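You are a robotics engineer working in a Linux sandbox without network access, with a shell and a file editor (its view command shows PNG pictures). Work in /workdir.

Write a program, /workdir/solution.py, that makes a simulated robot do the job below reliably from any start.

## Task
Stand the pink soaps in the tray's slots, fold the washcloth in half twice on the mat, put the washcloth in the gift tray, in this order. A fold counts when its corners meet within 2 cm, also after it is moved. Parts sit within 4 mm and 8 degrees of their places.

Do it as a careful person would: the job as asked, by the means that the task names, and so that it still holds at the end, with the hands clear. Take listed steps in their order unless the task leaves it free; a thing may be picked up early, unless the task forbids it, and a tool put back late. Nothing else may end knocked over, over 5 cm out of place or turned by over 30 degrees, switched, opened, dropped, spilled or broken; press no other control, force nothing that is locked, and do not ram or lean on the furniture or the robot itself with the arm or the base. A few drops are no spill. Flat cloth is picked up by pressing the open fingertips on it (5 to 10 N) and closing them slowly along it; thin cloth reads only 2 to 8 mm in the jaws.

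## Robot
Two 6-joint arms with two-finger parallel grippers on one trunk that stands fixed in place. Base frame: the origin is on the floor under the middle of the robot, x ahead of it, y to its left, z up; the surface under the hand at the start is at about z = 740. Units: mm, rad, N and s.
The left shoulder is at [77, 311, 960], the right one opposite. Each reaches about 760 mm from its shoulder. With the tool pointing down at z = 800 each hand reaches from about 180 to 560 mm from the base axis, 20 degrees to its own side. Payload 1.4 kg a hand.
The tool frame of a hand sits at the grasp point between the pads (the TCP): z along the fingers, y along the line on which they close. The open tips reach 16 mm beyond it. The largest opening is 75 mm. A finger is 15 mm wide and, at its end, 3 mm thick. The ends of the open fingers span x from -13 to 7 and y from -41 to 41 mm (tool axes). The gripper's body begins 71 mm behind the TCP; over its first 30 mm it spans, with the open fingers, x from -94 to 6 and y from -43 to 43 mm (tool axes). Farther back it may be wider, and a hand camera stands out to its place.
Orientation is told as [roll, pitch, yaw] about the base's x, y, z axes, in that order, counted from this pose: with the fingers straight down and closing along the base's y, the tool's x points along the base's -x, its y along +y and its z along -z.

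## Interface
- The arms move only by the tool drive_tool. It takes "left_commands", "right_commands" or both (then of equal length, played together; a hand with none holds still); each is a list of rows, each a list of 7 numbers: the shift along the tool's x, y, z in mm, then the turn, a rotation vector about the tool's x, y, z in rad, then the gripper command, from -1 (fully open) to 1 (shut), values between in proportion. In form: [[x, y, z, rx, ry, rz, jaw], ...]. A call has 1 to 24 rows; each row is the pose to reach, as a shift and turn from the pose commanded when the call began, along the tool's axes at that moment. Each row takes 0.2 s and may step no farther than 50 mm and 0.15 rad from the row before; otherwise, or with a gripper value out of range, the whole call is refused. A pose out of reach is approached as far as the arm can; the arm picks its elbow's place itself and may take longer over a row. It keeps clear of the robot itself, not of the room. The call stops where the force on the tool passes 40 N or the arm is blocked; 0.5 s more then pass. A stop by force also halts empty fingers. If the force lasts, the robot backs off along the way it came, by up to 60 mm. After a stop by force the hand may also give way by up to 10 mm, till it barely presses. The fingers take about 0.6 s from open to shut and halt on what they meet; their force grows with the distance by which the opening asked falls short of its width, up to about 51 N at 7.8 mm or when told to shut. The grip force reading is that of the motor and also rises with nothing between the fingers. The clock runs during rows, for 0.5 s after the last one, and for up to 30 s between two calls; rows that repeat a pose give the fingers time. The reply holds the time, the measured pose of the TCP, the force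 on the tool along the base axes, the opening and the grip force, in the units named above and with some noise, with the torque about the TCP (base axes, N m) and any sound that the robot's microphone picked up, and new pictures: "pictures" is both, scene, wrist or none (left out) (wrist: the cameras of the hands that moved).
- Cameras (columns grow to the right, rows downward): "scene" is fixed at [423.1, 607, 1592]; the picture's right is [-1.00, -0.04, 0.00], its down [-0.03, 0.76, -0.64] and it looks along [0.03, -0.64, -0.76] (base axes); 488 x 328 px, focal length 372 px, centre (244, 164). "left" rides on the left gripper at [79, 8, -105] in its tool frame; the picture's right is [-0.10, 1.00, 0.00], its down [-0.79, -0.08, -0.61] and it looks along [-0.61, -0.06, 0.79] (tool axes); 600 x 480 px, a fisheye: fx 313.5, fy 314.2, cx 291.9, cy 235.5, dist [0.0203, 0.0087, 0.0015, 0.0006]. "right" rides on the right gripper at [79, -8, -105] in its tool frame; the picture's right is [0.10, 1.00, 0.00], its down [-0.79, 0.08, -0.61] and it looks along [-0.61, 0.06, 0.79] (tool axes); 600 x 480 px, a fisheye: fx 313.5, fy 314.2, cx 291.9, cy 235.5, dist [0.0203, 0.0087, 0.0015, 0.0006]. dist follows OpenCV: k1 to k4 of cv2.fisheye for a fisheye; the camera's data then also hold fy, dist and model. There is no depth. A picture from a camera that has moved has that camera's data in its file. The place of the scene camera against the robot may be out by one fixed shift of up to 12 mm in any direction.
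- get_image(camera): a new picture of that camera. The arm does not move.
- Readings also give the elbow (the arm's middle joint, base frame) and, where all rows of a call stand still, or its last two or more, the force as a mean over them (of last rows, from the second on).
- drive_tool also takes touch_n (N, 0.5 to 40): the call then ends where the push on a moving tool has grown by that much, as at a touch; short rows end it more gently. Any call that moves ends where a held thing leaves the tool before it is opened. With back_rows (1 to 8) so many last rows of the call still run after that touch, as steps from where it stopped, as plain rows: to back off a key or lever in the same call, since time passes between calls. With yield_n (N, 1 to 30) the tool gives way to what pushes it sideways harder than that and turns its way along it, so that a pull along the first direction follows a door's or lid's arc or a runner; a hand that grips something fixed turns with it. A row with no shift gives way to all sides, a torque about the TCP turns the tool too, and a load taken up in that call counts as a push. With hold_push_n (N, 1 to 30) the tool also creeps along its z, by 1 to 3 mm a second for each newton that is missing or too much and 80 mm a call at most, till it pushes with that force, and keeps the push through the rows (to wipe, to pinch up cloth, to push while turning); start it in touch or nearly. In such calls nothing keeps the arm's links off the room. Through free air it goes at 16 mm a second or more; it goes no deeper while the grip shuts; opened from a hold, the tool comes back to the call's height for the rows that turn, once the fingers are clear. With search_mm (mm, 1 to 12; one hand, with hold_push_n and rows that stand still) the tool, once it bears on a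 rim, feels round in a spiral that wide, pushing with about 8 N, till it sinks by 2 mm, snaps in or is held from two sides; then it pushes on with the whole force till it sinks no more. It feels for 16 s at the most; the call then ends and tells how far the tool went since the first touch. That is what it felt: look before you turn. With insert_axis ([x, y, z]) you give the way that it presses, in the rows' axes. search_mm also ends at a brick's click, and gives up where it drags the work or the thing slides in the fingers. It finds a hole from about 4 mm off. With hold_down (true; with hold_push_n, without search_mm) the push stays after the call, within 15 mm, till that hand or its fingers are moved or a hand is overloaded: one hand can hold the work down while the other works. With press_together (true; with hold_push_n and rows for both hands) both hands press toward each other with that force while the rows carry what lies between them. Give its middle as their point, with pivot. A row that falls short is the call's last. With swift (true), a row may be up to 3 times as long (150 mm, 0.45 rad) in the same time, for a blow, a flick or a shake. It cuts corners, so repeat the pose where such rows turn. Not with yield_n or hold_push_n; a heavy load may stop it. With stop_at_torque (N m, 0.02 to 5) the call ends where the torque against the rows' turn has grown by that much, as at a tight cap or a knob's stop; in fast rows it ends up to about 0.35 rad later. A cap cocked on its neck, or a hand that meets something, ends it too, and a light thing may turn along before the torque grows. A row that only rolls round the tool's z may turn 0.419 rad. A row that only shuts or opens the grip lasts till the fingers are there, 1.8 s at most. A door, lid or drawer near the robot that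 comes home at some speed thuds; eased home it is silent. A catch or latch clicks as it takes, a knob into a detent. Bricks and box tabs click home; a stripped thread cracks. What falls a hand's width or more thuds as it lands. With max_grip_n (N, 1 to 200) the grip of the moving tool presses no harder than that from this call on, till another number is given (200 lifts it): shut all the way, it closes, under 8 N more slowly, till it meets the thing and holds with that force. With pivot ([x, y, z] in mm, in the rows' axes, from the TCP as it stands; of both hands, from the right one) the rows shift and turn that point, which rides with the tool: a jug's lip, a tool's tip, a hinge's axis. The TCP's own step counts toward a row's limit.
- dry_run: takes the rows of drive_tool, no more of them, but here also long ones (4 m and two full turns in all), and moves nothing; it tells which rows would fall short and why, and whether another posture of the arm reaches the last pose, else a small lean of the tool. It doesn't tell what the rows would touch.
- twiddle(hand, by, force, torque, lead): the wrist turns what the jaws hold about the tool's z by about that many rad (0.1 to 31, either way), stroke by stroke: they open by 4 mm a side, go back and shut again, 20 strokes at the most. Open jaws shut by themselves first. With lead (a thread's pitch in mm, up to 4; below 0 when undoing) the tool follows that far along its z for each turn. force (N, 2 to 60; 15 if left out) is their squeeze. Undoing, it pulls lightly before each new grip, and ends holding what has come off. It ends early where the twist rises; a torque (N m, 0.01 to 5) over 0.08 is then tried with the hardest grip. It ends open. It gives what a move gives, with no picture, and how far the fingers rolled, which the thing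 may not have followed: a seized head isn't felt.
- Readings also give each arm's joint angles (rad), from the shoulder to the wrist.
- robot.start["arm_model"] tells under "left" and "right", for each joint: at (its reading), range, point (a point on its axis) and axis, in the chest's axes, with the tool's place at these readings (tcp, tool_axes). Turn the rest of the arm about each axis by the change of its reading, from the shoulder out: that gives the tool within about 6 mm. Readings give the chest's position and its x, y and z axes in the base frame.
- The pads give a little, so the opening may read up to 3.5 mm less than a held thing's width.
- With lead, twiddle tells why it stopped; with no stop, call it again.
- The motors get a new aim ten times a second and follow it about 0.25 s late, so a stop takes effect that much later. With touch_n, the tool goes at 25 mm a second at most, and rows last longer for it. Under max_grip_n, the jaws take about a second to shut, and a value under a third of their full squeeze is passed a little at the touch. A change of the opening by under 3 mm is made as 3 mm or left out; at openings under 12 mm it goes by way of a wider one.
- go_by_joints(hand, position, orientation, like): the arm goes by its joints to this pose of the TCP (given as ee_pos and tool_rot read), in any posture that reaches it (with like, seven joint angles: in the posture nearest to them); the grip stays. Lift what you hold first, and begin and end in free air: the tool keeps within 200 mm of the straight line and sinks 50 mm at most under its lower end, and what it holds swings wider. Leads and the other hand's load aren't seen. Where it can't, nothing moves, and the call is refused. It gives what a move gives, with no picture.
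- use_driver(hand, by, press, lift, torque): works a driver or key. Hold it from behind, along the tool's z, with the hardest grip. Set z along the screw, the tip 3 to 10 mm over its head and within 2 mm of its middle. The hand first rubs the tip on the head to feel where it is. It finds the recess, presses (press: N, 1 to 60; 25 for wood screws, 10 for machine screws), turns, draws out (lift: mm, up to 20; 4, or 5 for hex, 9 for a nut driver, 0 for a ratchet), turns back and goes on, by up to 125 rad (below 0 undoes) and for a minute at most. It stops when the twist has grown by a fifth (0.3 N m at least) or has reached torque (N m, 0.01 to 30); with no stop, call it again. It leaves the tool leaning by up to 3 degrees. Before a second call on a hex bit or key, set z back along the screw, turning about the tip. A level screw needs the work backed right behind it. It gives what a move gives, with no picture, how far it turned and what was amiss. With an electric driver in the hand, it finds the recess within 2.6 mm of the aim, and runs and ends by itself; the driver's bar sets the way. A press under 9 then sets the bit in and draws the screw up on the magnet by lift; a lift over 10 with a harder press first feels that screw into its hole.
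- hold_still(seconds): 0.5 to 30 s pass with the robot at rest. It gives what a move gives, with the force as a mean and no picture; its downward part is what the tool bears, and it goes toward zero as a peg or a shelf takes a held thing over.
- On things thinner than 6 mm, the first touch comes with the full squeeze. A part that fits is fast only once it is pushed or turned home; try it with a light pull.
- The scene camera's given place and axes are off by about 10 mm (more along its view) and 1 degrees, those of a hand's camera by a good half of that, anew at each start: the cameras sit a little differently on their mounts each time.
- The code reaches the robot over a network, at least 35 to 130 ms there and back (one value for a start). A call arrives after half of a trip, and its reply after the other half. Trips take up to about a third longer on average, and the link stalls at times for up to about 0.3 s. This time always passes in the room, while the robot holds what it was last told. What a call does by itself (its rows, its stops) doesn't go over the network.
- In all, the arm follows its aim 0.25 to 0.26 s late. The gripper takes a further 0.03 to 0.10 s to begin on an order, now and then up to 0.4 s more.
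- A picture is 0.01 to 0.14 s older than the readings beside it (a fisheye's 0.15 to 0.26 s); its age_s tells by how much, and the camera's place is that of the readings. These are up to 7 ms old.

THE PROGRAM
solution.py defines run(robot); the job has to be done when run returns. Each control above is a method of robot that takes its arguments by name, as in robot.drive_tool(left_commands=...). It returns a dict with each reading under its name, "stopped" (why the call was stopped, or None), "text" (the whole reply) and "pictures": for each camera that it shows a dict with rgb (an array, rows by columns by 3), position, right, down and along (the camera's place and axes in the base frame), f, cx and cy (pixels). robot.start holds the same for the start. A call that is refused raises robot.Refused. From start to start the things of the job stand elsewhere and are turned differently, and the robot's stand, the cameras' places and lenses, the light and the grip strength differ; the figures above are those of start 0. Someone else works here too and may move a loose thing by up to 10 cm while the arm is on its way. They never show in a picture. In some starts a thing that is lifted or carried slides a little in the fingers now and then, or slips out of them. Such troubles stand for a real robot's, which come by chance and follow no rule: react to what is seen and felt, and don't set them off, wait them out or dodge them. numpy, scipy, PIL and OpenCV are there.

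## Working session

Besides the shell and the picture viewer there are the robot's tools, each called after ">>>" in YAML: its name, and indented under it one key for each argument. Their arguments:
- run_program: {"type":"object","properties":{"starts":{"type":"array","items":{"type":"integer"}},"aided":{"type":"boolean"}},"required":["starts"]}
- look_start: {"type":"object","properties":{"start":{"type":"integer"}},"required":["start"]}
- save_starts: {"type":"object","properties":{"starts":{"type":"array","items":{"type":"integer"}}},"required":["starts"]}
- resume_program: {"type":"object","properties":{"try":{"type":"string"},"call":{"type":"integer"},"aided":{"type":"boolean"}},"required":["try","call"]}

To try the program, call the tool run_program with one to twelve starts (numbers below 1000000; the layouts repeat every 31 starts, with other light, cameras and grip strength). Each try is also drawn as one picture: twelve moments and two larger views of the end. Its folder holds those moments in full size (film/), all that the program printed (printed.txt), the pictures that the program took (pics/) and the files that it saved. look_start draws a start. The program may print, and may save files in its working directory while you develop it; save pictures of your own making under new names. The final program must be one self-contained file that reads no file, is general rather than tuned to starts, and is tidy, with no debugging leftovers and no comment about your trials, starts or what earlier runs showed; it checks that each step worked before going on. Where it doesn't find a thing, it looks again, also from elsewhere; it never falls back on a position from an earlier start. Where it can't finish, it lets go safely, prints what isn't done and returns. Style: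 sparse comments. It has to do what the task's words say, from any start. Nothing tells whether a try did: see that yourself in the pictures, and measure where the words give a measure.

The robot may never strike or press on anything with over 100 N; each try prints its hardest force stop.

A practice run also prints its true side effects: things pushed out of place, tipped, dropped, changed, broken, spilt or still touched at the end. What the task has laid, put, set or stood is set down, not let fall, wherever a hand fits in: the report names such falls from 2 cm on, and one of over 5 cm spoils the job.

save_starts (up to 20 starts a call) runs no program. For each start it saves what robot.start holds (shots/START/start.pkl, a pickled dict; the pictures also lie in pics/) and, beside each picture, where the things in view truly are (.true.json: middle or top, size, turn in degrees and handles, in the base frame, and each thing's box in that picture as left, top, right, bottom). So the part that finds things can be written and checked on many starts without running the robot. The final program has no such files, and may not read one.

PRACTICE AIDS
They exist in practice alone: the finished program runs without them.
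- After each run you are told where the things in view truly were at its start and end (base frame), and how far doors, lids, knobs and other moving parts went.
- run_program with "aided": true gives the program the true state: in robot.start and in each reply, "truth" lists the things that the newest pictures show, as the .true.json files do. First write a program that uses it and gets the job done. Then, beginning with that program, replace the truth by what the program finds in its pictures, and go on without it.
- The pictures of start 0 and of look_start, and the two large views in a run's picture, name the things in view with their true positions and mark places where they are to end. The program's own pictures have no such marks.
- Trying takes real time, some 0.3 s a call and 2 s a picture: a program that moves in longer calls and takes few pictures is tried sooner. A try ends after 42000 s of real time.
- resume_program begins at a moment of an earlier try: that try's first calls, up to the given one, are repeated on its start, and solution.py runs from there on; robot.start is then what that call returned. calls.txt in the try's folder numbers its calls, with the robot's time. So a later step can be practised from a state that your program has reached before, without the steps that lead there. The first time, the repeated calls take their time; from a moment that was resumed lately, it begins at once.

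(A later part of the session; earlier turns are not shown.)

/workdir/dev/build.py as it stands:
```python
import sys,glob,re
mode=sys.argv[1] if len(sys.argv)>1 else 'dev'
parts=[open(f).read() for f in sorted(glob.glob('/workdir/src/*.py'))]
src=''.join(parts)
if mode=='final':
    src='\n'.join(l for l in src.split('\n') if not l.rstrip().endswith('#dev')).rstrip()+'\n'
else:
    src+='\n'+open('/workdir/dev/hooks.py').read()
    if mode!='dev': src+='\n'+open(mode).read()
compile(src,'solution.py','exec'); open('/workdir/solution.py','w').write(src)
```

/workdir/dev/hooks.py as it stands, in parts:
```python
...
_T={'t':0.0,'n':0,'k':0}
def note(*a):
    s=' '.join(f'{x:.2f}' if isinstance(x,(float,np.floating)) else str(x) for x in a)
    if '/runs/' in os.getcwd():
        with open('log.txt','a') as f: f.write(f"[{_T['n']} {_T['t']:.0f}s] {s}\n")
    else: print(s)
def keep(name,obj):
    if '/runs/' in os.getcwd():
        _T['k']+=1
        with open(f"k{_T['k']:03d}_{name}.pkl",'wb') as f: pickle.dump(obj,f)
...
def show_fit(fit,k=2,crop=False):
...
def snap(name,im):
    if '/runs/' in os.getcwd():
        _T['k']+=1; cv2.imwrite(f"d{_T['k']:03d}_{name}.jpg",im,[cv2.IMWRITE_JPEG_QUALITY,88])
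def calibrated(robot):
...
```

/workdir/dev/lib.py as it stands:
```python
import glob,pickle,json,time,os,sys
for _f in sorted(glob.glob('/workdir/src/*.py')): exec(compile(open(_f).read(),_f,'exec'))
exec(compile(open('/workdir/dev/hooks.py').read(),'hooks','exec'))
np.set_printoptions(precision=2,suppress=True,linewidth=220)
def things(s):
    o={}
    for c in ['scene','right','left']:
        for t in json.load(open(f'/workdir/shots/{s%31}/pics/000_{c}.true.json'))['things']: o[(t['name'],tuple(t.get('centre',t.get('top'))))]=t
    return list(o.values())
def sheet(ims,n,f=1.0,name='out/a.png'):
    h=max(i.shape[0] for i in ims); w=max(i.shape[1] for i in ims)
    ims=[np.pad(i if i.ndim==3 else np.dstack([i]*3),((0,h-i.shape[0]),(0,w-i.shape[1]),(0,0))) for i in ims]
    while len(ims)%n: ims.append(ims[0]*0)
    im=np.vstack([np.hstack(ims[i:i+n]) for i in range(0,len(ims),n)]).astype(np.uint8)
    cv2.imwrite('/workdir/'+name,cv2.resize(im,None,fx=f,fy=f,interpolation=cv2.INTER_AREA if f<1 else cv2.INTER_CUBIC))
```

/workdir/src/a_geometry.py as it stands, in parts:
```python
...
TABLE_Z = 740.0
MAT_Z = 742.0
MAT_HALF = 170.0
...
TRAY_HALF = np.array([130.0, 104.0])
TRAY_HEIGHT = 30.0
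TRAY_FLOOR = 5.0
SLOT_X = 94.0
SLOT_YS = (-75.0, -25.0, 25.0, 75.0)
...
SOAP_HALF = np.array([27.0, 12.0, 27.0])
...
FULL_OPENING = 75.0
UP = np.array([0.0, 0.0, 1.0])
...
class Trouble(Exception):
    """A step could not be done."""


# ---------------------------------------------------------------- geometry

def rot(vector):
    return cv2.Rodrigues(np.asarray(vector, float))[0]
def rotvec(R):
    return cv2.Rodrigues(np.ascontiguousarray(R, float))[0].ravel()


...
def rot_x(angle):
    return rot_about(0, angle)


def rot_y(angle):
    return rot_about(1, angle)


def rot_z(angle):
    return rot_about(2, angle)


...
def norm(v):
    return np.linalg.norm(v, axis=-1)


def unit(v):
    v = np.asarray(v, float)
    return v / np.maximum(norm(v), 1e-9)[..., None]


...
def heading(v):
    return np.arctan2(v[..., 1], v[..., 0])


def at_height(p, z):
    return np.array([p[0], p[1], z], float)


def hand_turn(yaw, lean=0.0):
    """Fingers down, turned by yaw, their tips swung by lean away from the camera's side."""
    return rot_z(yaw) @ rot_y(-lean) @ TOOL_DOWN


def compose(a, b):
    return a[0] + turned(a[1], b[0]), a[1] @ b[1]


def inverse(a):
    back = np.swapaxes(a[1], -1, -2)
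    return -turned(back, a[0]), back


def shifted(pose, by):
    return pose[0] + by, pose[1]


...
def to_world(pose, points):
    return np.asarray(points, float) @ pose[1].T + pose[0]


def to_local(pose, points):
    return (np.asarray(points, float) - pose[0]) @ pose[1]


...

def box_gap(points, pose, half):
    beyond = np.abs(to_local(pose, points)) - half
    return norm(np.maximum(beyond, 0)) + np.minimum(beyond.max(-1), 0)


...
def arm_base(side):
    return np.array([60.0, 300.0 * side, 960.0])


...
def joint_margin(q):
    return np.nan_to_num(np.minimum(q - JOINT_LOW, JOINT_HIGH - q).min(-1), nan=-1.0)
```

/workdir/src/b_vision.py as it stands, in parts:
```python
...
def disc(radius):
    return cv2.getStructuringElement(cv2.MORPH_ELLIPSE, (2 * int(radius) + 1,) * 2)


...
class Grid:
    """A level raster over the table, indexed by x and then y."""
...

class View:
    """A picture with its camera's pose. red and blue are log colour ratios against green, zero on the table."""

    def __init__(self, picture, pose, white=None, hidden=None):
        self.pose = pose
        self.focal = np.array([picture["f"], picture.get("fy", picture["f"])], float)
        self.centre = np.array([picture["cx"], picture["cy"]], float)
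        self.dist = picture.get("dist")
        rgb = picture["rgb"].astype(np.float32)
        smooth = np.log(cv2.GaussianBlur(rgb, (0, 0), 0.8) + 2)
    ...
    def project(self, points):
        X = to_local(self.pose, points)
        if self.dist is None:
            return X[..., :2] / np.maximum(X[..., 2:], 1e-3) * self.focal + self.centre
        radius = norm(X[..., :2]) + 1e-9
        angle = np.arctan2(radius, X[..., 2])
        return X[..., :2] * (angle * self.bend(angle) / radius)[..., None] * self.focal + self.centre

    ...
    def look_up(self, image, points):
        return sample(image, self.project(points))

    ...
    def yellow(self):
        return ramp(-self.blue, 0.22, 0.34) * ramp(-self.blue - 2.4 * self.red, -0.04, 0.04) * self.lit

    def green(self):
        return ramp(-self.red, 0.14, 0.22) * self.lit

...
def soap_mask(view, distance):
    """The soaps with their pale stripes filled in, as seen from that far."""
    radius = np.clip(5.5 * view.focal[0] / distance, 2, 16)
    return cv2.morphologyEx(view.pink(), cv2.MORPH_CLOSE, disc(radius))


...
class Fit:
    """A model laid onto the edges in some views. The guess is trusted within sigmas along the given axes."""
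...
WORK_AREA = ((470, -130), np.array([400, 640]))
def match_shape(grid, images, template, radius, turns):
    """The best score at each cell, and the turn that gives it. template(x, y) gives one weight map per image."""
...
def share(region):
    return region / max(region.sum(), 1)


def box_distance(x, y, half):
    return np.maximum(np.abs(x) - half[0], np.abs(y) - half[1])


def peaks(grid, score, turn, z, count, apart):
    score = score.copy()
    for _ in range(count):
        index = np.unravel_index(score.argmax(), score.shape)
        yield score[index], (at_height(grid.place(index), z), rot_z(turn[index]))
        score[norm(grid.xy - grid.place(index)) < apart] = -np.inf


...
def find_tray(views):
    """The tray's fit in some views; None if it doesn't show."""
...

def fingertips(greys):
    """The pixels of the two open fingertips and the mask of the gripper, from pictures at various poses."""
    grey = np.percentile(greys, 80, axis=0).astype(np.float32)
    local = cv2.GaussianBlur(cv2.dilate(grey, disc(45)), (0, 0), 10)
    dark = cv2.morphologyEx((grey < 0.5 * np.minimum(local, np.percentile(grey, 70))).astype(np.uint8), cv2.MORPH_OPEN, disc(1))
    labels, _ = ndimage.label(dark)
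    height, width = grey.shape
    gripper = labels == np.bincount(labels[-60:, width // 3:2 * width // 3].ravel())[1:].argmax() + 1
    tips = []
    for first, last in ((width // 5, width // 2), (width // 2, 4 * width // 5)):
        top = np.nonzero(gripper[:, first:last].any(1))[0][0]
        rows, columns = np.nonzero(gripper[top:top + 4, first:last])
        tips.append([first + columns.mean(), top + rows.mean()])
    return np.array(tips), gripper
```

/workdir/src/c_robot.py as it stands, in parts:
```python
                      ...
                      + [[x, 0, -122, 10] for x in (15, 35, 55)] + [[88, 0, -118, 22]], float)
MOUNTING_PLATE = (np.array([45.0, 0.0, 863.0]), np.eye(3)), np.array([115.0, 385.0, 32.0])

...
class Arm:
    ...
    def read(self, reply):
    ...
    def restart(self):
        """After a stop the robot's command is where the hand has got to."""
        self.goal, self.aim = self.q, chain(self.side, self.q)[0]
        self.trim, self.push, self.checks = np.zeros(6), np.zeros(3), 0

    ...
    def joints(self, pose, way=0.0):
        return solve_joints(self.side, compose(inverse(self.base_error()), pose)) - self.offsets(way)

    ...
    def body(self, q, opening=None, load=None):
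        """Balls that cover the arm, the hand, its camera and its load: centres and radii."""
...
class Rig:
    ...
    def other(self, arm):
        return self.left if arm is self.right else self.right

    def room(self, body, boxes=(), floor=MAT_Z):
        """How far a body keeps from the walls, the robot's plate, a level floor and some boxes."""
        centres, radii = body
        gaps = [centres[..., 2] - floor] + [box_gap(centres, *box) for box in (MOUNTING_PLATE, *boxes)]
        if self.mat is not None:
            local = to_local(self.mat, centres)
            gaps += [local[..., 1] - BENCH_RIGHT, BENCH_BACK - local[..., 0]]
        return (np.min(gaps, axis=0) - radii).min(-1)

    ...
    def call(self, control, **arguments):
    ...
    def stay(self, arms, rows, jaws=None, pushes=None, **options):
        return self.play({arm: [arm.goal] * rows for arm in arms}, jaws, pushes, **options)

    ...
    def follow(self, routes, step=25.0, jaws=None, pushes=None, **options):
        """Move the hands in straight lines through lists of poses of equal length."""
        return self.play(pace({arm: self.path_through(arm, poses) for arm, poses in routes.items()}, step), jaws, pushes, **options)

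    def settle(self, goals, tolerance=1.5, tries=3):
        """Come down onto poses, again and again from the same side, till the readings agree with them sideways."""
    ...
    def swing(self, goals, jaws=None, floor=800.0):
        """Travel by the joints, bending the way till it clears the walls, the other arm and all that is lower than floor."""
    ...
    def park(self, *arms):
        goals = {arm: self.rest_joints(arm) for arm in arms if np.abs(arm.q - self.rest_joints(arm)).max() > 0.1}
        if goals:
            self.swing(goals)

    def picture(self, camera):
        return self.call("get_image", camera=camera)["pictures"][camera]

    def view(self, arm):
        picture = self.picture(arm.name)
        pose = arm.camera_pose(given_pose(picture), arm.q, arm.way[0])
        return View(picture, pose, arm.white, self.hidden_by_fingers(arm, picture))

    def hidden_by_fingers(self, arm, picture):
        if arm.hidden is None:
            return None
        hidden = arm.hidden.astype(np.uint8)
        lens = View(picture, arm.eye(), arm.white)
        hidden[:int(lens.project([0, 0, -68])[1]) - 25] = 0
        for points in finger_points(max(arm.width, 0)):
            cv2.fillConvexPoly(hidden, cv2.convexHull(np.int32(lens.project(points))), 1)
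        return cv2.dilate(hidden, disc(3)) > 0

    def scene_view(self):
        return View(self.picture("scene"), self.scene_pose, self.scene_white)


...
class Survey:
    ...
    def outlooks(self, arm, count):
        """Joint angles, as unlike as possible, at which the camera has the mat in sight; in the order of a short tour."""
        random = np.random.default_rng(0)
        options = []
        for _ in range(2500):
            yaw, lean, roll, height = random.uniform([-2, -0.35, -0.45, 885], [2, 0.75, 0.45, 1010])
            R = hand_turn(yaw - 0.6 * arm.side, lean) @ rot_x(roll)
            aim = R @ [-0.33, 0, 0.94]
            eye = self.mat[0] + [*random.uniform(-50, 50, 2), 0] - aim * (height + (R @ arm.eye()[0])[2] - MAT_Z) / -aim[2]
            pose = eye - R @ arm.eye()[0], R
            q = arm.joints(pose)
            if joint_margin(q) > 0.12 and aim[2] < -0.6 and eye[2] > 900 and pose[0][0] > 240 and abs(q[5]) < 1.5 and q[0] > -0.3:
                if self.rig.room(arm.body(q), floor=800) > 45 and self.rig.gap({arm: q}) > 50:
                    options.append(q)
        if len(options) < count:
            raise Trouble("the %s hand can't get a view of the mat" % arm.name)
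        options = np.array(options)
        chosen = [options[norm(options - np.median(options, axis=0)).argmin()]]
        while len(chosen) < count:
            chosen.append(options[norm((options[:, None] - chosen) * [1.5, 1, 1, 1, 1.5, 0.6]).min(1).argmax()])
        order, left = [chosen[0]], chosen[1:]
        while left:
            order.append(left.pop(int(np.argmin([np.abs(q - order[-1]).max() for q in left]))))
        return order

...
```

View /workdir/out/a.png

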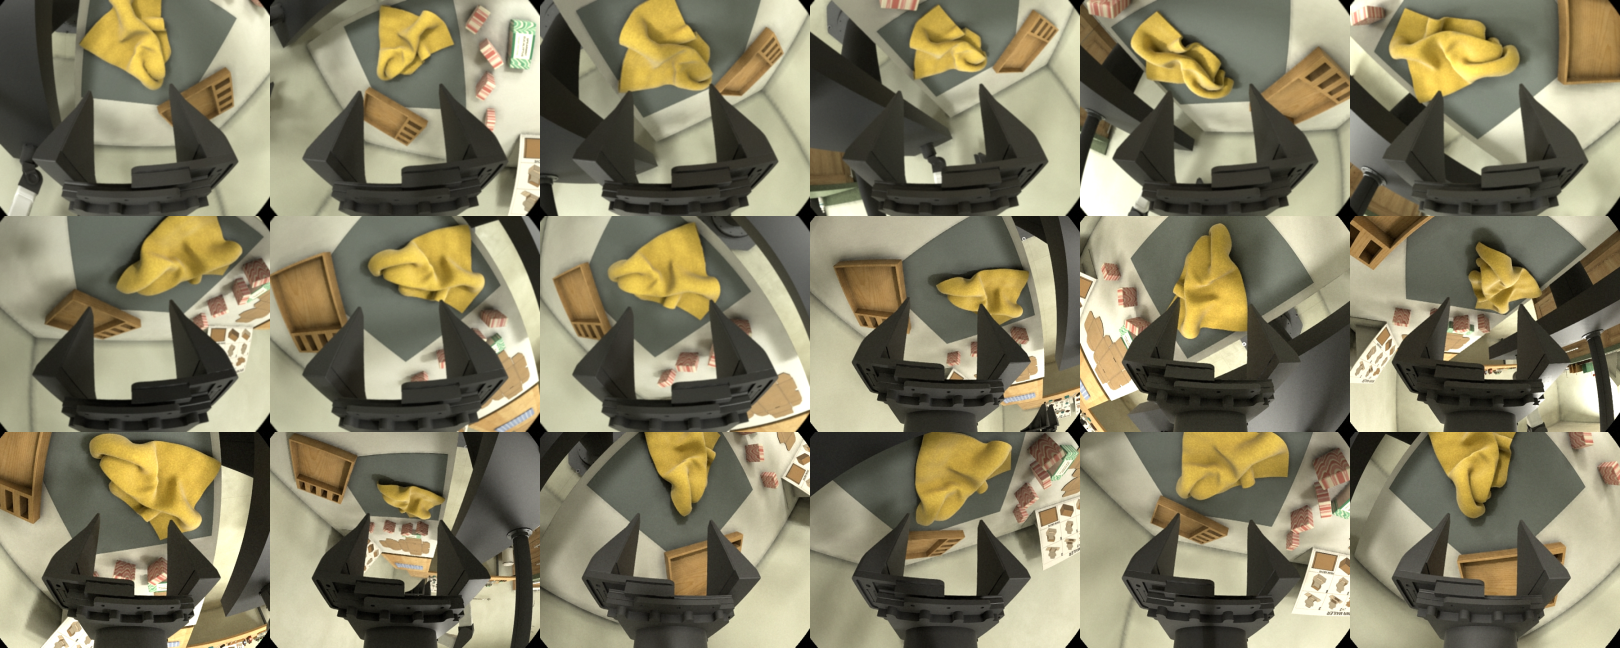

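```bash
cd /workdir; python3 - <<'EOF'
s=open('/workdir/src/a_geometry.py').read()
s=s.replace('''def box_gap(points, pose, half):
    beyond = np.abs(to_local(pose, points)) - half
    return norm(np.maximum(beyond, 0)) + np.minimum(beyond.max(-1), 0)
''','''class Box:
    def __init__(self, pose, half):
        self.pose, self.half = pose, np.asarray(half, float)

    def gap(self, points):
        beyond = np.abs(to_local(self.pose, points)) - self.half
        return norm(np.maximum(beyond, 0)) + np.minimum(beyond.max(-1), 0)

    def corners(self):
        return to_world(self.pose, np.array(list(itertools.product((-1, 1), repeat=3))) * self.half)
''')
s=s.replace('''    """A step could not be done."""
''','''    """A step could not be done."""


class Surprise(Trouble):
    """Things are not as they were thought to be."""
''')
open('/workdir/src/a_geometry.py','w').write(s)

s=open('/workdir/src/b_vision.py').read()
s=s.replace('''class View:
''','''class Heap:
    """Something shapeless that covers the marked cells of a grid up to a height."""

    def __init__(self, grid, mask, top):
        self.grid, self.mask, self.top = grid, mask, top
        self.distance = ndimage.distance_transform_edt(~mask) * grid.step if mask.any() else np.full(grid.shape, 1e3)

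    def gap(self, points):
        index = np.clip(np.round((points[..., :2] - self.grid.origin) / self.grid.step).astype(int), 0, np.array(self.grid.shape) - 1)
        beside, above = self.distance[index[..., 0], index[..., 1]], points[..., 2] - self.top
        return np.where(beside > 0, np.hypot(beside, np.maximum(above, 0)), above)


class View:
''')
s=s.replace('''def fingertips(greys):''','''def hull(views, masks, points, least=1.5):
    """For each point, the share of the views that see it in which it lies on the mask."""
    seen = sum(view.look_up(view.open, points) for view in views)
    return sum(view.look_up(mask * view.open, points) for view, mask in zip(views, masks)) / np.maximum(seen, least)


def find_heap(views, masks, top):
    grid = Grid(*WORK_AREA, 5)
    mask = (hull(views, masks, grid.points(TABLE_Z + 12), 1) > 0.7).astype(np.uint8)
    return Heap(grid, cv2.morphologyEx(mask, cv2.MORPH_OPEN, disc(2)) > 0, top)


def soap_cover(views, soap):
    """The share of a soap's body that shows as soap in the views."""
    points = to_world(soap, np.array(list(itertools.product((-0.8, -0.3, 0.3, 0.8), repeat=3))) * SOAP_HALF)[None]
    return hull(views, [soap_mask(view, norm(view.pose[0] - soap[0])) for view in views], points, 0.5).mean()


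def fit_resting_soap(views, guess, slack, reaches):
    """The fit of a soap that stands or lies level; None unless the views bear it out."""
    fit = Fit(views, soap_model, guess, [slack, slack, 1.5, 0.008, 0.008, slack / 40], reaches)
    snap_fit('soap', fit, 70)  #dev
    fit.cover = soap_cover(views, fit.pose)
    return fit if fit.support >= max(25, 0.2 * fit.in_sight) and fit.cover > 0.8 else None


def find_soaps(views):
    """The poses of the soaps that stand or lie on the bench."""
    grid = Grid(*WORK_AREA, 3)
    masks = [soap_mask(view, 1.15 * (view.pose[0][2] - TABLE_Z)) for view in views]
    low, middle, high = (hull(views, masks, grid.points(z)) ** 2 for z in (748, 760, 786))
    guesses = []
    for tilt, half, images in ((0, SOAP_HALF[:2], (low + middle + high) / 3), (np.pi / 2, SOAP_HALF[::2], (low + middle - high) / 2)):
        def template(x, y):
            d = box_distance(x, y, half)
            return [share(d < 0) - 0.7 * share((d > 0) & (d < 9))]

        score, turn = match_shape(grid, [images], template, 50, np.arange(0, np.pi, 0.1))
        for value, (centre, R) in peaks(grid, score, turn, TABLE_Z + (12.5 if tilt else 27.5), 8, 26):
            if value > 0.25:
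                guesses.append((centre, R @ rot_x(tilt)))
    fits = filter(None, (fit_resting_soap(views, guess, 6, (8, 6, 4, 3, 3)) for guess in guesses))
    soaps = []
    for fit in sorted(fits, key=lambda f: -f.support):
        inside = Box(fit.pose, 0.6 * SOAP_HALF).corners()
        if all(Box(soap, SOAP_HALF).gap(np.vstack([inside, fit.pose[0]])).min() > 0 for soap in soaps):
            soaps.append(fit.pose)
            note('  soap', fit.pose[0], np.degrees(heading(fit.pose[1][:, 0])), abs(fit.pose[1][2, 1]) < 0.7, fit.support, fit.in_sight, fit.cover)  #dev
    return soaps


def fingertips(greys):''')
open('/workdir/src/b_vision.py','w').write(s)

s=open('/workdir/src/c_robot.py').read()
s=s.replace("MOUNTING_PLATE = (np.array([45.0, 0.0, 863.0]), np.eye(3)), np.array([115.0, 385.0, 32.0])","MOUNTING_PLATE = Box((np.array([45.0, 0.0, 863.0]), np.eye(3)), [115, 385, 32])\nLINE_OF_SIGHT = unit([-0.33, 0.0, 0.94])")
s=s.replace("def room(self, body, boxes=(), floor=MAT_Z):","def room(self, body, things=(), floor=MAT_Z):").replace("a level floor and some boxes","a level floor and some things")
s=s.replace("[box_gap(centres, *box) for box in (MOUNTING_PLATE, *boxes)]","[thing.gap(centres) for thing in (MOUNTING_PLATE, *things)]")
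s=s.replace("aim = R @ [-0.33, 0, 0.94]","aim = R @ LINE_OF_SIGHT")
s=s.replace('''    def hidden_by_fingers(''','''    def look(self, arm, target, distance, count):
        """Views of a point from above, at about that distance and from places as far apart as is easy."""
        yaw, lean, roll, reach = np.array(list(itertools.product(
            np.arange(-3, 3.1, 0.25), np.arange(-0.3, 1.25, 0.15), (-0.35, 0, 0.35), (0.85, 1.0, 1.25)))).T
        R = hand_turn(yaw, lean) @ rot_x(roll)
        sight = R @ LINE_OF_SIGHT
        eye = target - sight * distance * reach[:, None]
        q = arm.joints((eye - R @ arm.eye()[0], R))
        fine = joint_margin(q) > 0.1
        fine[fine] = (self.room(arm.body(q[fine], FULL_OPENING), floor=800) > 30) & (self.gap({arm: q[fine]}) > 40)
        q, eye, merit = q[fine], eye[fine], (-2.5 * sight[:, 2] - np.abs(np.log(reach)) - 0.1 * np.abs(roll))[fine]
        views = []
        for _ in range(count if fine.any() else 0):
            apart = np.min([norm(eye - view.pose[0]) / distance for view in views] + [np.full(len(q), 0.6)], axis=0)
            self.swing({arm: q[np.argmax(merit + 2 * apart - 0.12 * norm(q - arm.q))]}, {} if len(arm.load) else {arm: FULL_OPENING})
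            views.append(self.view(arm))
        return views

    def hidden_by_fingers(''')
s=s.replace("        return View(picture, pose, arm.white, self.hidden_by_fingers(arm, picture))","        view = View(picture, pose, arm.white, self.hidden_by_fingers(arm, picture))\n        view.source = (picture, pose, arm.white, self.hidden_by_fingers(arm, picture))  #dev\n        return view")
s=s.replace('''        return View(self.picture("scene"), self.scene_pose, self.scene_white)''','''        picture = self.picture("scene")
        view = View(picture, self.scene_pose, self.scene_white, self.hidden_by_arms(View(picture, self.scene_pose, 0)))
        view.source = (picture, self.scene_pose, self.scene_white, view.open < 0.5)  #dev
        return view

    def hidden_by_arms(self, view):
        hidden = np.zeros(view.grey.shape, np.uint8)
        for arm in self.arms:
            for centre, radius in zip(*arm.body(arm.q)):
                depth = to_local(view.pose, centre)[2]
                if depth > 100:
                    cv2.circle(hidden, tuple(map(int, view.project(centre))), int((radius + 14) * view.focal[0] / depth), 1, -1)
        return hidden > 0''')
open('/workdir/src/c_robot.py','w').write(s)

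h=open('/workdir/dev/hooks.py').read()
h+='''def snap_fit(tag,fit,crop=False,k=2):
    if _T.get('fits'):
        ims=show_fit(fit,k,crop); h=max(i.shape[0] for i in ims); im=np.hstack([np.pad(i,((0,h-i.shape[0]),(0,0),(0,0))) for i in ims])
        cv2.putText(im,'%s %d/%d'%(tag,fit.support,fit.in_sight),(5,20),0,0.6,(0,0,255),2); snap(tag,im); _T.setdefault('ims',[]).append(im)
def keep_views(tag,views,*more): keep(tag,([v.source for v in views],*more))
def show_pose(p): return np.r_[p[0],np.degrees(heading(p[1][:,0]))]
def diff(a,b): return np.r_[to_local(b,a[0]),np.degrees(rotvec(b[1].T@a[1]))]
'''
open('/workdir/dev/hooks.py','w').write(h)
EOF
cat > src/d_soaps.py <<'EOF'
# ---------------------------------------------------------------- planning the soaps' ways

HOVER = 60.0
SOAP_GRIP_N = 30
GRASP_KINDS = [(across, lean) for across in (0, 1) for lean in np.radians(np.arange(-50, 66, 5))]
STANDING_TWINS = rot_z(np.array([0, np.pi]))
LYING_TWINS = np.array([rot_y(a) @ twin for a in np.arange(4) * np.pi / 2 for twin in STANDING_TWINS])
NO_LOAD = np.zeros((0, 3))


def grasp_on_soap(across, lean):
    """The tool's pose in the soap's frame, with the fingers on its broad faces or across its width."""
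    R = hand_turn(across * np.pi / 2, lean)
    return np.array([0, 0, 20.0]) - 9 * R[:, 2] * [1, 1, 0], R


def grasp_width(across):
    return 2 * SOAP_HALF[1 - across]


def slot_pose(tray, index):
    """Where a soap is when it stands in a slot."""
    return compose(tray, (np.array([SLOT_X, SLOT_YS[index], TRAY_FLOOR + SOAP_HALF[2]]), np.eye(3)))


def tray_box(tray):
    return Box(compose(tray, (UP * TRAY_HEIGHT / 2, np.eye(3))), [*TRAY_HALF, TRAY_HEIGHT / 2])


def grasp_costs(rig, arm, places, twins, grasp, width, things):
    """How awkward a grasp is at each twin of each place of a soap."""
    p, R = np.array([place[0] for place in places]), np.array([place[1] for place in places])
    pose = compose((p[:, None], R[:, None] @ twins), grasp)
    low, high = (arm.joints(shifted(pose, z * UP)) for z in (0, HOVER))
    margin = np.minimum(joint_margin(low), joint_margin(high))
    costs, fine = np.full(margin.shape, np.inf), margin > 0.04
    if fine.any():
        centres, radii = arm.body(low[fine], width + 20, NO_LOAD)
        room = np.minimum(rig.room((centres + np.where(radii > 0, 0, 9)[:, None] * UP, radii), things),
                          rig.room(arm.body(high[fine], width + 20, NO_LOAD), things))
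        cost = 0.6 * np.arccos(-grasp[1][2, 2]) ** 2 + 8 * np.maximum(0.3 - margin[fine], 0) + 0.4 * np.maximum(9 - room, 0)
        costs[fine] = np.where(room > 3, cost + width / 300, np.inf)
    return costs


def resting_places(mat, things):
    """Free, level places on the bench where a soap can be stood on its way."""
    places = []
    for x, y in itertools.product(np.arange(-130, 240, 35), np.arange(-400, 300, 35)):
        centre, edge = to_world(mat, [x, y, 0]), max(abs(x), abs(y)) - MAT_HALF
        if abs(edge) > 32 and all(thing.gap(at_height(centre, 750)) > 52 for thing in things):
            centre[2] = (MAT_Z if edge < 0 else TABLE_Z) + SOAP_HALF[2]
            places += [(centre, rot_z(yaw)) for yaw in np.arange(6) * np.pi / 6]
    return places


class Ways:
    """The easiest ways into one slot, straight or by standing a soap down and taking it anew."""

    def __init__(self, rig, slot, things):
        self.rig, self.things = rig, things
        self.places = [slot] + resting_places(rig.mat, things)
        self.grasps = [(arm, grasp_on_soap(*kind), grasp_width(kind[0])) for arm in rig.arms for kind in GRASP_KINDS]
        costs = np.array([grasp_costs(rig, arm, self.places, STANDING_TWINS, *rest, things).min(1) for arm, *rest in self.grasps])
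        self.from_place = np.r_[0.0, np.full(len(self.places) - 1, np.inf)]
        for _ in range(3):
            self.from_place[1:] = 2.0 + (costs[:, 1:] + (costs + self.from_place).min(1)[:, None]).min(0)
        self.from_grasp = (costs + self.from_place).min(1)

    def pick(self, soap, things):
        """The whole cost, the arm, the twin of the soap's pose, the grasp on that and its width."""
        twins = STANDING_TWINS if abs(soap[1][2, 1]) < 0.7 else LYING_TWINS
        costs = np.array([grasp_costs(self.rig, arm, [soap], twins, *rest, things)[0] for arm, *rest in self.grasps])
        costs += self.from_grasp[:, None]
        index, twin = np.unravel_index(costs.argmin(), costs.shape)
        arm, grasp, width = self.grasps[index]
        return costs.min(), arm, (soap[0], soap[1] @ twins[twin]), grasp, width

    def place(self, arm, grasp, width):
        """Where to stand a soap that is held so, and whether that is the slot; None if nowhere."""
        costs = grasp_costs(self.rig, arm, self.places, STANDING_TWINS, grasp, width, self.things) + np.minimum(self.from_place, 50)[:, None]
        index, twin = np.unravel_index(costs.argmin(), costs.shape)
        centre, R = self.places[index]
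        return ((centre, R @ STANDING_TWINS[twin]), index == 0) if np.isfinite(costs.min()) else None


# ---------------------------------------------------------------- the soaps

class Soaps:
    """Stands the soaps in the tray's slots."""

    def __init__(self, rig):
        self.rig = rig
        self.tray, self.filled, self.loose, self.heaps = None, [], [], []
        self.held = None

    def run(self):
        rig, surprises = self.rig, 0
        self.take_stock()
        while len(self.filled) < len(SLOT_YS):
            try:
                self.advance()
                if len(self.filled) == len(SLOT_YS):
                    self.inspect_tray()
            except Surprise as surprise:
                note('SURPRISE', surprise)  #dev
                surprises += 1
                if surprises > 12:
                    raise Trouble("the soaps could not be put in their slots: %s" % surprise)
                self.take_stock()

    def things(self, without=None):
        soaps = [slot_pose(self.tray, i) for i in self.filled] + [soap for soap in self.loose if soap is not without]
        return [tray_box(self.tray)] + self.heaps + [Box(soap, SOAP_HALF) for soap in soaps]

    def inspect_tray(self):
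        """Find the tray and which of its slots are filled; gives the views taken."""
        rig = self.rig
        rig.park(*rig.arms)
        views = [rig.scene_view()]
        first = find_tray(views)
        spots = ([first.pose[0]] if first else []) + [to_world(rig.mat, [x, -290, 0]) for x in (0, 150, -100)]
        for spot in spots:
            close = rig.look(rig.right, at_height(spot, 765), 300, 3)
            views += close
            fit = find_tray(close)
            keep_views('tray', views, fit and fit.pose)  #dev
            if fit:
                snap_fit('tray', fit, 260, 1)  #dev
                self.tray = fit.pose
                self.filled = [i for i in range(len(SLOT_YS)) if self.slot_is_filled(close, i)]
                note('tray', show_pose(self.tray), fit.support, fit.in_sight, self.filled)  #dev
                rig.park(rig.right)
                return views
        raise Trouble("the tray was not found")

    def slot_is_filled(self, views, index):
        soap = slot_pose(self.tray, index)
        points = to_world(soap, np.array(list(itertools.product((-20, 0, 20), (-7, 7), (8, 22)))))[None]
        cover = hull(views, [soap_mask(view, norm(view.pose[0] - soap[0])) for view in views], points, 0.5).mean()
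        return cover > 0.8

    def take_stock(self):
        rig = self.rig
        views = self.inspect_tray()
        wanted = len(SLOT_YS) - len(self.filled) - (self.held is not None)
        outlooks = [(rig.left, -60, 260), (rig.left, 90, 260), (rig.left, 0, 60), (rig.right, 120, -60), (rig.right, -80, -200), (rig.left, 0, 420)]
        for count, (arm, x, y) in enumerate(outlooks):
            rig.park(rig.other(arm))
            views += rig.look(arm, to_world(rig.mat, [x, y, 20]), 330, 2)
            if count:
                self.loose = [soap for soap in find_soaps(views) if all(norm(soap[0] - slot_pose(self.tray, i)[0]) > 20 for i in self.filled)]
                if len(self.loose) >= wanted:
                    break
        keep_views('stock', views, self.tray, self.loose)  #dev
        self.heaps = [find_heap(views, [view.yellow() for view in views], 785),
                      find_heap(views, [cv2.morphologyEx(view.green(), cv2.MORPH_CLOSE, disc(12)) for view in views], 772)]

    def advance(self):
        """Bring one soap into a slot, or a step nearer to it."""
        rig = self.rig
        if not self.loose and self.held is None:
            raise Surprise("no more soaps were found")
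        empty = [i for i in range(len(SLOT_YS)) if i not in self.filled]
        for slot in sorted(empty, key=lambda i: -norm(slot_pose(self.tray, i)[0] - arm_base(-1))):
            ways = Ways(rig, slot_pose(self.tray, slot), self.things())
            if self.held is not None:
                break
            picks = [ways.pick(soap, self.things(soap)) for soap in self.loose]
            best = int(np.argmin([pick[0] for pick in picks]))
            if np.isfinite(picks[best][0]):
                note('PICK slot', slot, picks[best][0], picks[best][1].name, show_pose(picks[best][2]), picks[best][4], np.degrees(np.arccos(-picks[best][3][1][2, 2])))  #dev
                self.loose.pop(best)
                self.take(*picks[best][1:])
                ways.things = self.things()
                break
        else:
            raise Trouble("no soap can be brought to the slots that are still empty")
        arm, width, in_hand = self.held
        target = ways.place(arm, inverse(in_hand), width)
        if target is None:
            raise Trouble("there is nowhere to stand the soap that is held")
        note('PLACE', show_pose(target[0]), target[1])  #dev
        if target[1]:
            self.insert(target[0], slot)
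        else:
            self.stand_down(target[0])

    def take(self, arm, soap, grasp, width):
        rig = self.rig
        rig.park(rig.other(arm))
        rig.swing({arm: arm.joints(shifted(compose(soap, grasp), HOVER * UP))}, {arm: width + 20})
        view = rig.view(arm)
        fit = fit_resting_soap([view], soap, 4, (14, 9, 6, 4, 3, 3))
        keep_views('hover', [view], soap)  #dev
        if fit is None or norm(fit.pose[0] - soap[0]) > 12:
            raise Surprise("a soap is no longer where it was")
        note('hover', diff(fit.pose, soap), fit.support, fit.in_sight, fit.cover)  #dev
        soap = fit.pose
        pose = compose(soap, grasp)
        rig.settle({arm: shifted(pose, 32 * UP)}, 1.5)
        if not rig.follow({arm: [pose]}, 14) or arm.pose[0][2] > pose[0][2] + 9:
            self.withdraw(arm, pose)
            raise Surprise("the fingers met something on the way to a soap")
        rig.stay([arm], 6, {arm: [0] * 6}, max_grip_n=SOAP_GRIP_N)
        note('gripped', arm.width, diff(arm.pose, pose))  #dev
        if abs(arm.width - width + 1) > 4:
            rig.stay([arm], 3, {arm: min(arm.width + 20, FULL_OPENING)})
            self.withdraw(arm, pose)
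            raise Surprise("the fingers missed a soap")
        self.held = arm, width, self.squared(compose(inverse(arm.pose), soap), grasp)
        arm.load = Box(self.held[2], SOAP_HALF).corners()
        view = rig.view(arm); keep_views('closed', [view], arm.pose, self.held[2]); self.measure_held(view)  #dev
        self.withdraw(arm, pose)
        self.check_grip()

    @staticmethod
    def squared(in_hand, grasp):
        """A soap's pose in the hand once the fingers have centred it and turned it to their faces."""
        ideal = inverse(grasp)[1]
        return in_hand[0] * [1, 0, 1], rot_y(rotvec(in_hand[1] @ ideal.T)[1]) @ ideal

    def withdraw(self, arm, pose):
        self.rig.follow({arm: [shifted(pose, HOVER * UP)]}, 18, pushes={arm: np.zeros(3)})

    def check_grip(self):
        arm, width, _ = self.held
        if abs(arm.width - width + 1) > 4:
            self.held, arm.load = None, NO_LOAD
            self.rig.stay([arm], 3, {arm: FULL_OPENING})
            raise Surprise("a soap slipped out of the fingers")

    def measure_held(self, view):
        arm, width, in_hand = self.held
        fit = Fit([view], soap_model, compose(arm.pose, in_hand), [5, 1, 5, 0.01, 0.1, 0.01], (20, 12, 7, 4, 3, 3), arm.pose[1])
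        snap_fit('held', fit, 130)  #dev
        note('held', diff(fit.pose, compose(arm.pose, in_hand)), fit.support, fit.in_sight, fit.spread[:3], np.degrees(fit.spread[3:]))  #dev
        self.held = arm, width, compose(inverse(arm.pose), fit.pose)

    def hover_over(self, target):
        """Carry the soap over a place and look at both."""
        arm, _, in_hand = self.held
        self.rig.swing({arm: arm.joints(shifted(compose(target, inverse(in_hand)), HOVER * UP))})
        self.check_grip()
        view = self.rig.view(arm)
        keep_views('over', [view], arm.pose, in_hand, self.tray)  #dev
        self.measure_held(view)
        return view

    def let_go(self, pose):
        arm, width, _ = self.held
        self.rig.stay([arm], 4, {arm: width + 14}, {arm: np.zeros(3)})
        self.held, arm.load = None, NO_LOAD
        self.withdraw(arm, pose)

    def stand_down(self, target):
        rig, arm = self.rig, self.held[0]
        self.hover_over(target)
        pose = compose(target, inverse(self.held[2]))
        rig.follow({arm: [shifted(pose, 10 * UP)]}, 18)
        rig.follow({arm: [pose]}, 6, pushes={arm: -2.5 * UP})
        soap = compose(arm.pose, self.held[2])
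        note('stood', diff(soap, target))  #dev
        self.let_go(pose)
        self.loose.append((at_height(soap[0], target[0][2]), rot_z(heading(soap[1][:, 0]))))

    def insert(self, target, slot):
        rig, arm = self.rig, self.held[0]
        view = self.hover_over(target)
        fit = Fit([view], tray_model, self.tray, [4, 4, 1.5, 0.005, 0.005, 0.02], (10, 6, 4, 3, 3))
        snap_fit('slot', fit, False, 1)  #dev
        note('slot', diff(fit.pose, self.tray), fit.support, fit.in_sight, fit.spread[:3], np.degrees(fit.spread[3:]))  #dev
        if fit.support < max(30, 0.25 * fit.in_sight):
            raise Surprise("the tray is no longer where it was")
        target = compose(fit.pose, compose(inverse(self.tray), target))
        pose = compose(target, inverse(self.held[2]))
        depth = TRAY_HEIGHT - TRAY_FLOOR
        rig.settle({arm: shifted(pose, (depth + 4) * UP)}, 0.7, 4)
        rig.follow({arm: [shifted(pose, (depth - 12) * UP)]}, 6)
        note('entering', diff(compose(arm.pose, self.held[2]), target), arm.force)  #dev
        if arm.pose[0][2] > pose[0][2] + depth - 5:
            r = rig.call("drive_tool", **{arm.name + "_commands": [[0, 0, 0, 0, 0, 0, 1]] * 3}, hold_push_n=8, search_mm=5, insert_axis=list(-arm.pose[1][2]))
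            note(r['text'][-400:])  #dev
            arm.restart()
        rig.follow({arm: [pose]}, 6, pushes={arm: -2.5 * UP})
        note('seated', diff(compose(arm.pose, self.held[2]), target), arm.force)  #dev
        self.let_go(pose)
        self.filled.append(slot)


EOF
cat > exp/e19.py <<'EOF'
def run(robot):
    rig,mat=calibrated(robot); _T['fits']=True
    Soaps(rig).run()
EOF
python3 dev/build.py exp/e19.py; cat > dev/t17.py <<'EOF'
exec(open('/workdir/dev/lib.py').read())
for s in (12,4,15):
    src,mat,tray,soaps=pickle.load(open(f'ck/tour{s}.pkl','rb')); views=[View(*v) for v in src]; t=time.time()
    print(s,[show_pose(x).round(0).tolist() for x in soaps]); find_soaps(views); print(time.time()-t)
    f=find_tray(views); print('tray',f and diff(f.pose,tray),f and (f.support,f.in_sight),time.time()-t)
EOF
python3 dev/t17.py
```

```text
12 [[472.0, 225.0, 767.0, -62.0], [283.0, 260.0, 767.0, -153.0], [380.0, 236.0, 767.0, 102.0], [598.0, 256.0, 767.0, -176.0]]
  soap [598.11 256.69 765.59] 4.72 True 1360 2615 0.92
  soap [472.61 225.09 766.41] 118.98 True 1172 2318 0.93
  soap [380.44 236.89 766.96] 103.51 True 1091 2119 0.91
  soap [283.02 260.2  766.26] 28.58 True 694 1395 0.84
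5.113367795944214
tray [ 0.25 -0.27  1.62  0.53  0.3  -0.06] (2007, 3426) 6.768373727798462
4 [[484.0, -80.0, 767.0, -21.0], [701.0, -194.0, 767.0, -98.0], [695.0, -317.0, 767.0, -39.0], [581.0, -168.0, 767.0, -130.0]]
  soap [ 695.27 -317.43  766.59] 142.52 True 1959 2957 0.99
  soap [ 581.46 -167.77  767.09] 49.86 True 1495 2669 0.98
  soap [ 701.1  -193.14  767.26] 82.19 True 1495 2643 0.98
  soap [484.79 -79.62 766.67] 161.00 True 1290 2080 0.98
4.9807069301605225
tray [-0.71 -1.12  0.92 -0.68  0.14  0.01] (1999, 3529) 6.654545783996582
15 [[279.0, 222.0, 767.0, 139.0], [355.0, 246.0, 767.0, -144.0], [563.0, 254.0, 767.0, -2.0], [441.0, 232.0, 767.0, 148.0]]
  soap [563.47 255.38 766.69] -0.93 True 1371 2010 0.99
  soap [440.59 231.94 767.6 ] 148.52 True 1318 2028 0.98
  soap [354.53 246.02 767.05] 34.92 True 1006 1644 0.99
  soap [278.72 222.41 767.44] 138.79 True 869 1925 0.96
5.5928449630737305
tray [-0.04  0.13  1.94  0.71  0.46 -0.07] (3500, 4679) 7.331413984298706
```

>>> run_program:
  starts: [0]
  aided: true

```text
start 0: the program crashed; ended at 389 s after 215 calls; force stops 0; side effects: none; picture: runs/032_start0/film.png
truly, at the start (base frame, mm): gift tray middle [533.0, -296.0, 756.0], turned -12.0 degrees; guest soap middle [344.0, 283.0, 767.0], turned -115.0 degrees; guest soap middle [536.0, 206.0, 767.0], turned -7.0 degrees; guest soap middle [369.0, 190.0, 767.0], turned -35.0 degrees; guest soap middle [522.0, 152.0, 767.0], turned 161.0 degrees; washcloth middle [441.0, -27.0, 760.0], its own corners [[454.0, -25.0, 745.0], [529.0, -109.0, 745.0], [321.0, -20.0, 745.0], [446.0, 112.0, 746.0]], 40% lying open; mat top [488.0, -40.0, 742.0], turned -90.0 degrees; gift tray top [500.0, -289.0, 746.0], turned -12.0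 degrees; brown mailer right front ear middle [369.0, 433.0, 741.0], turned to -0.0 degrees (shut 90.0, open 0.0); brown mailer front wall middle [368.0, 540.0, 741.0], turned to 0.0 degrees (shut 90.0, open 0.0); brown mailer right outer wall middle [447.0, 424.0, 741.0], turned to -0.0 degrees (shut 90.0, open 0.0); brown mailer right wall top middle [447.0, 393.0, 741.0], turned to -0.0 degrees (shut 90.0, open 0.0); brown mailer middle [447.0, 540.0, 741.0], turned -90.0 degrees; brown mailer right inner wall middle [447.0, 363.0, 741.0], turned to -0.0 degrees (shut 90.0, open 0.0); brown mailer left front ear middle [369.0, 647.0, 741.0], turned to -0.0 degrees (shut 90.0, open 0.0); banded soap bar middle [448.0, 270.0, 755.0], turned -4.0 degrees
truly, at the end (base frame, mm): gift tray middle [530.0, -295.0, 756.0], turned -12.0 degrees; guest soap middle [430.0, -300.0, 773.0], turned 167.0 degrees; guest soap middle [441.0, -251.0, 774.0], turned 167.0 degrees; guest soap middle [452.0, -202.0, 774.0], turned 167.0 degrees; guest soap middle [628.0, -292.0, 773.0], turned -13.0 degrees; washcloth middle [441.0, -27.0, 760.0], its own corners [[454.0, -25.0, 745.0], [529.0, -109.0, 745.0], [321.0, -20.0, 745.0], [446.0, 112.0, 746.0]], 40% lying open; mat top [488.0, -40.0, 742.0], turned -90.0 degrees; gift tray top [497.0, -288.0, 746.0], turned -12.0 degrees; brown mailer right front ear middle [369.0, 433.0, 741.0], turned to -0.0 degrees (shut 90.0, open 0.0); brown mailer front wall middle [368.0, 540.0, 741.0], turned to 0.0 degrees (shut 90.0, open 0.0); brown mailer right wall top middle [447.0, 393.0, 741.0], turned to -0.0 degrees (shut 90.0, open 0.0); brown mailer right inner wall middle [447.0, 363.0, 741.0], turned to -0.0 degrees (shut 90.0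, open 0.0); brown mailer right outer wall middle [447.0, 424.0, 741.0], turned to -0.0 degrees (shut 90.0, open 0.0); banded soap bar middle [448.0, 270.0, 755.0], turned -4.0 degrees; brown mailer middle [447.0, 540.0, 741.0], turned -90.0 degrees; brown mailer right back ear middle [525.0, 433.0, 741.0], turned to 0.0 degrees (shut 90.0, open 0.0)
truly, parts that move: brown mailer right front ear turns from 90 (shut) to 0 (open) degrees: -0 at the start, -0 to -0 on the way, -0 at the end; brown mailer front wall turns from 90 (shut) to 0 (open) degrees: 0 at the start, 0 to 0 on the way, 0 at the end; brown mailer right outer wall turns from 90 (shut) to 0 (open) degrees: -0 at the start, -0 to -0 on the way, -0 at the end; brown mailer right wall top turns from 90 (shut) to 0 (open) degrees: -0 at the start, -0 to -0 on the way, -0 at the end; brown mailer right inner wall turns from 90 (shut) to 0 (open) degrees: -0 at the start, -0 to -0 on the way, -0 at the end; brown mailer left front ear turns from 90 (shut) to 0 (open) degrees: -0 at the start, -0 to -0 on the way, -0 at the end; brown mailer right back ear turns from 90 (shut) to 0 (open) degrees: 0 at the start, 0 to 0 on the way, 0 at the end; brown mailer right lid wing turns from 90 (shut) to 0 (open) degrees: 0 at the start, 0 to 0 on the way, 0 at the end
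Traceback (most recent call last):
  File "solution.py", line 1466, in run
    Soaps(rig).run()
    ~~~~~~~~~~~~~~^^
  File "solution.py", line 1209, in run
    self.advance()
    ~~~~~~~~~~~~^^
  File "solution.py", line 1285, in advance
    raise Trouble("no soap can be brought to the slots that are still empty")
<run_path>.Trouble: no soap can be brought to the slots that are still empty
```

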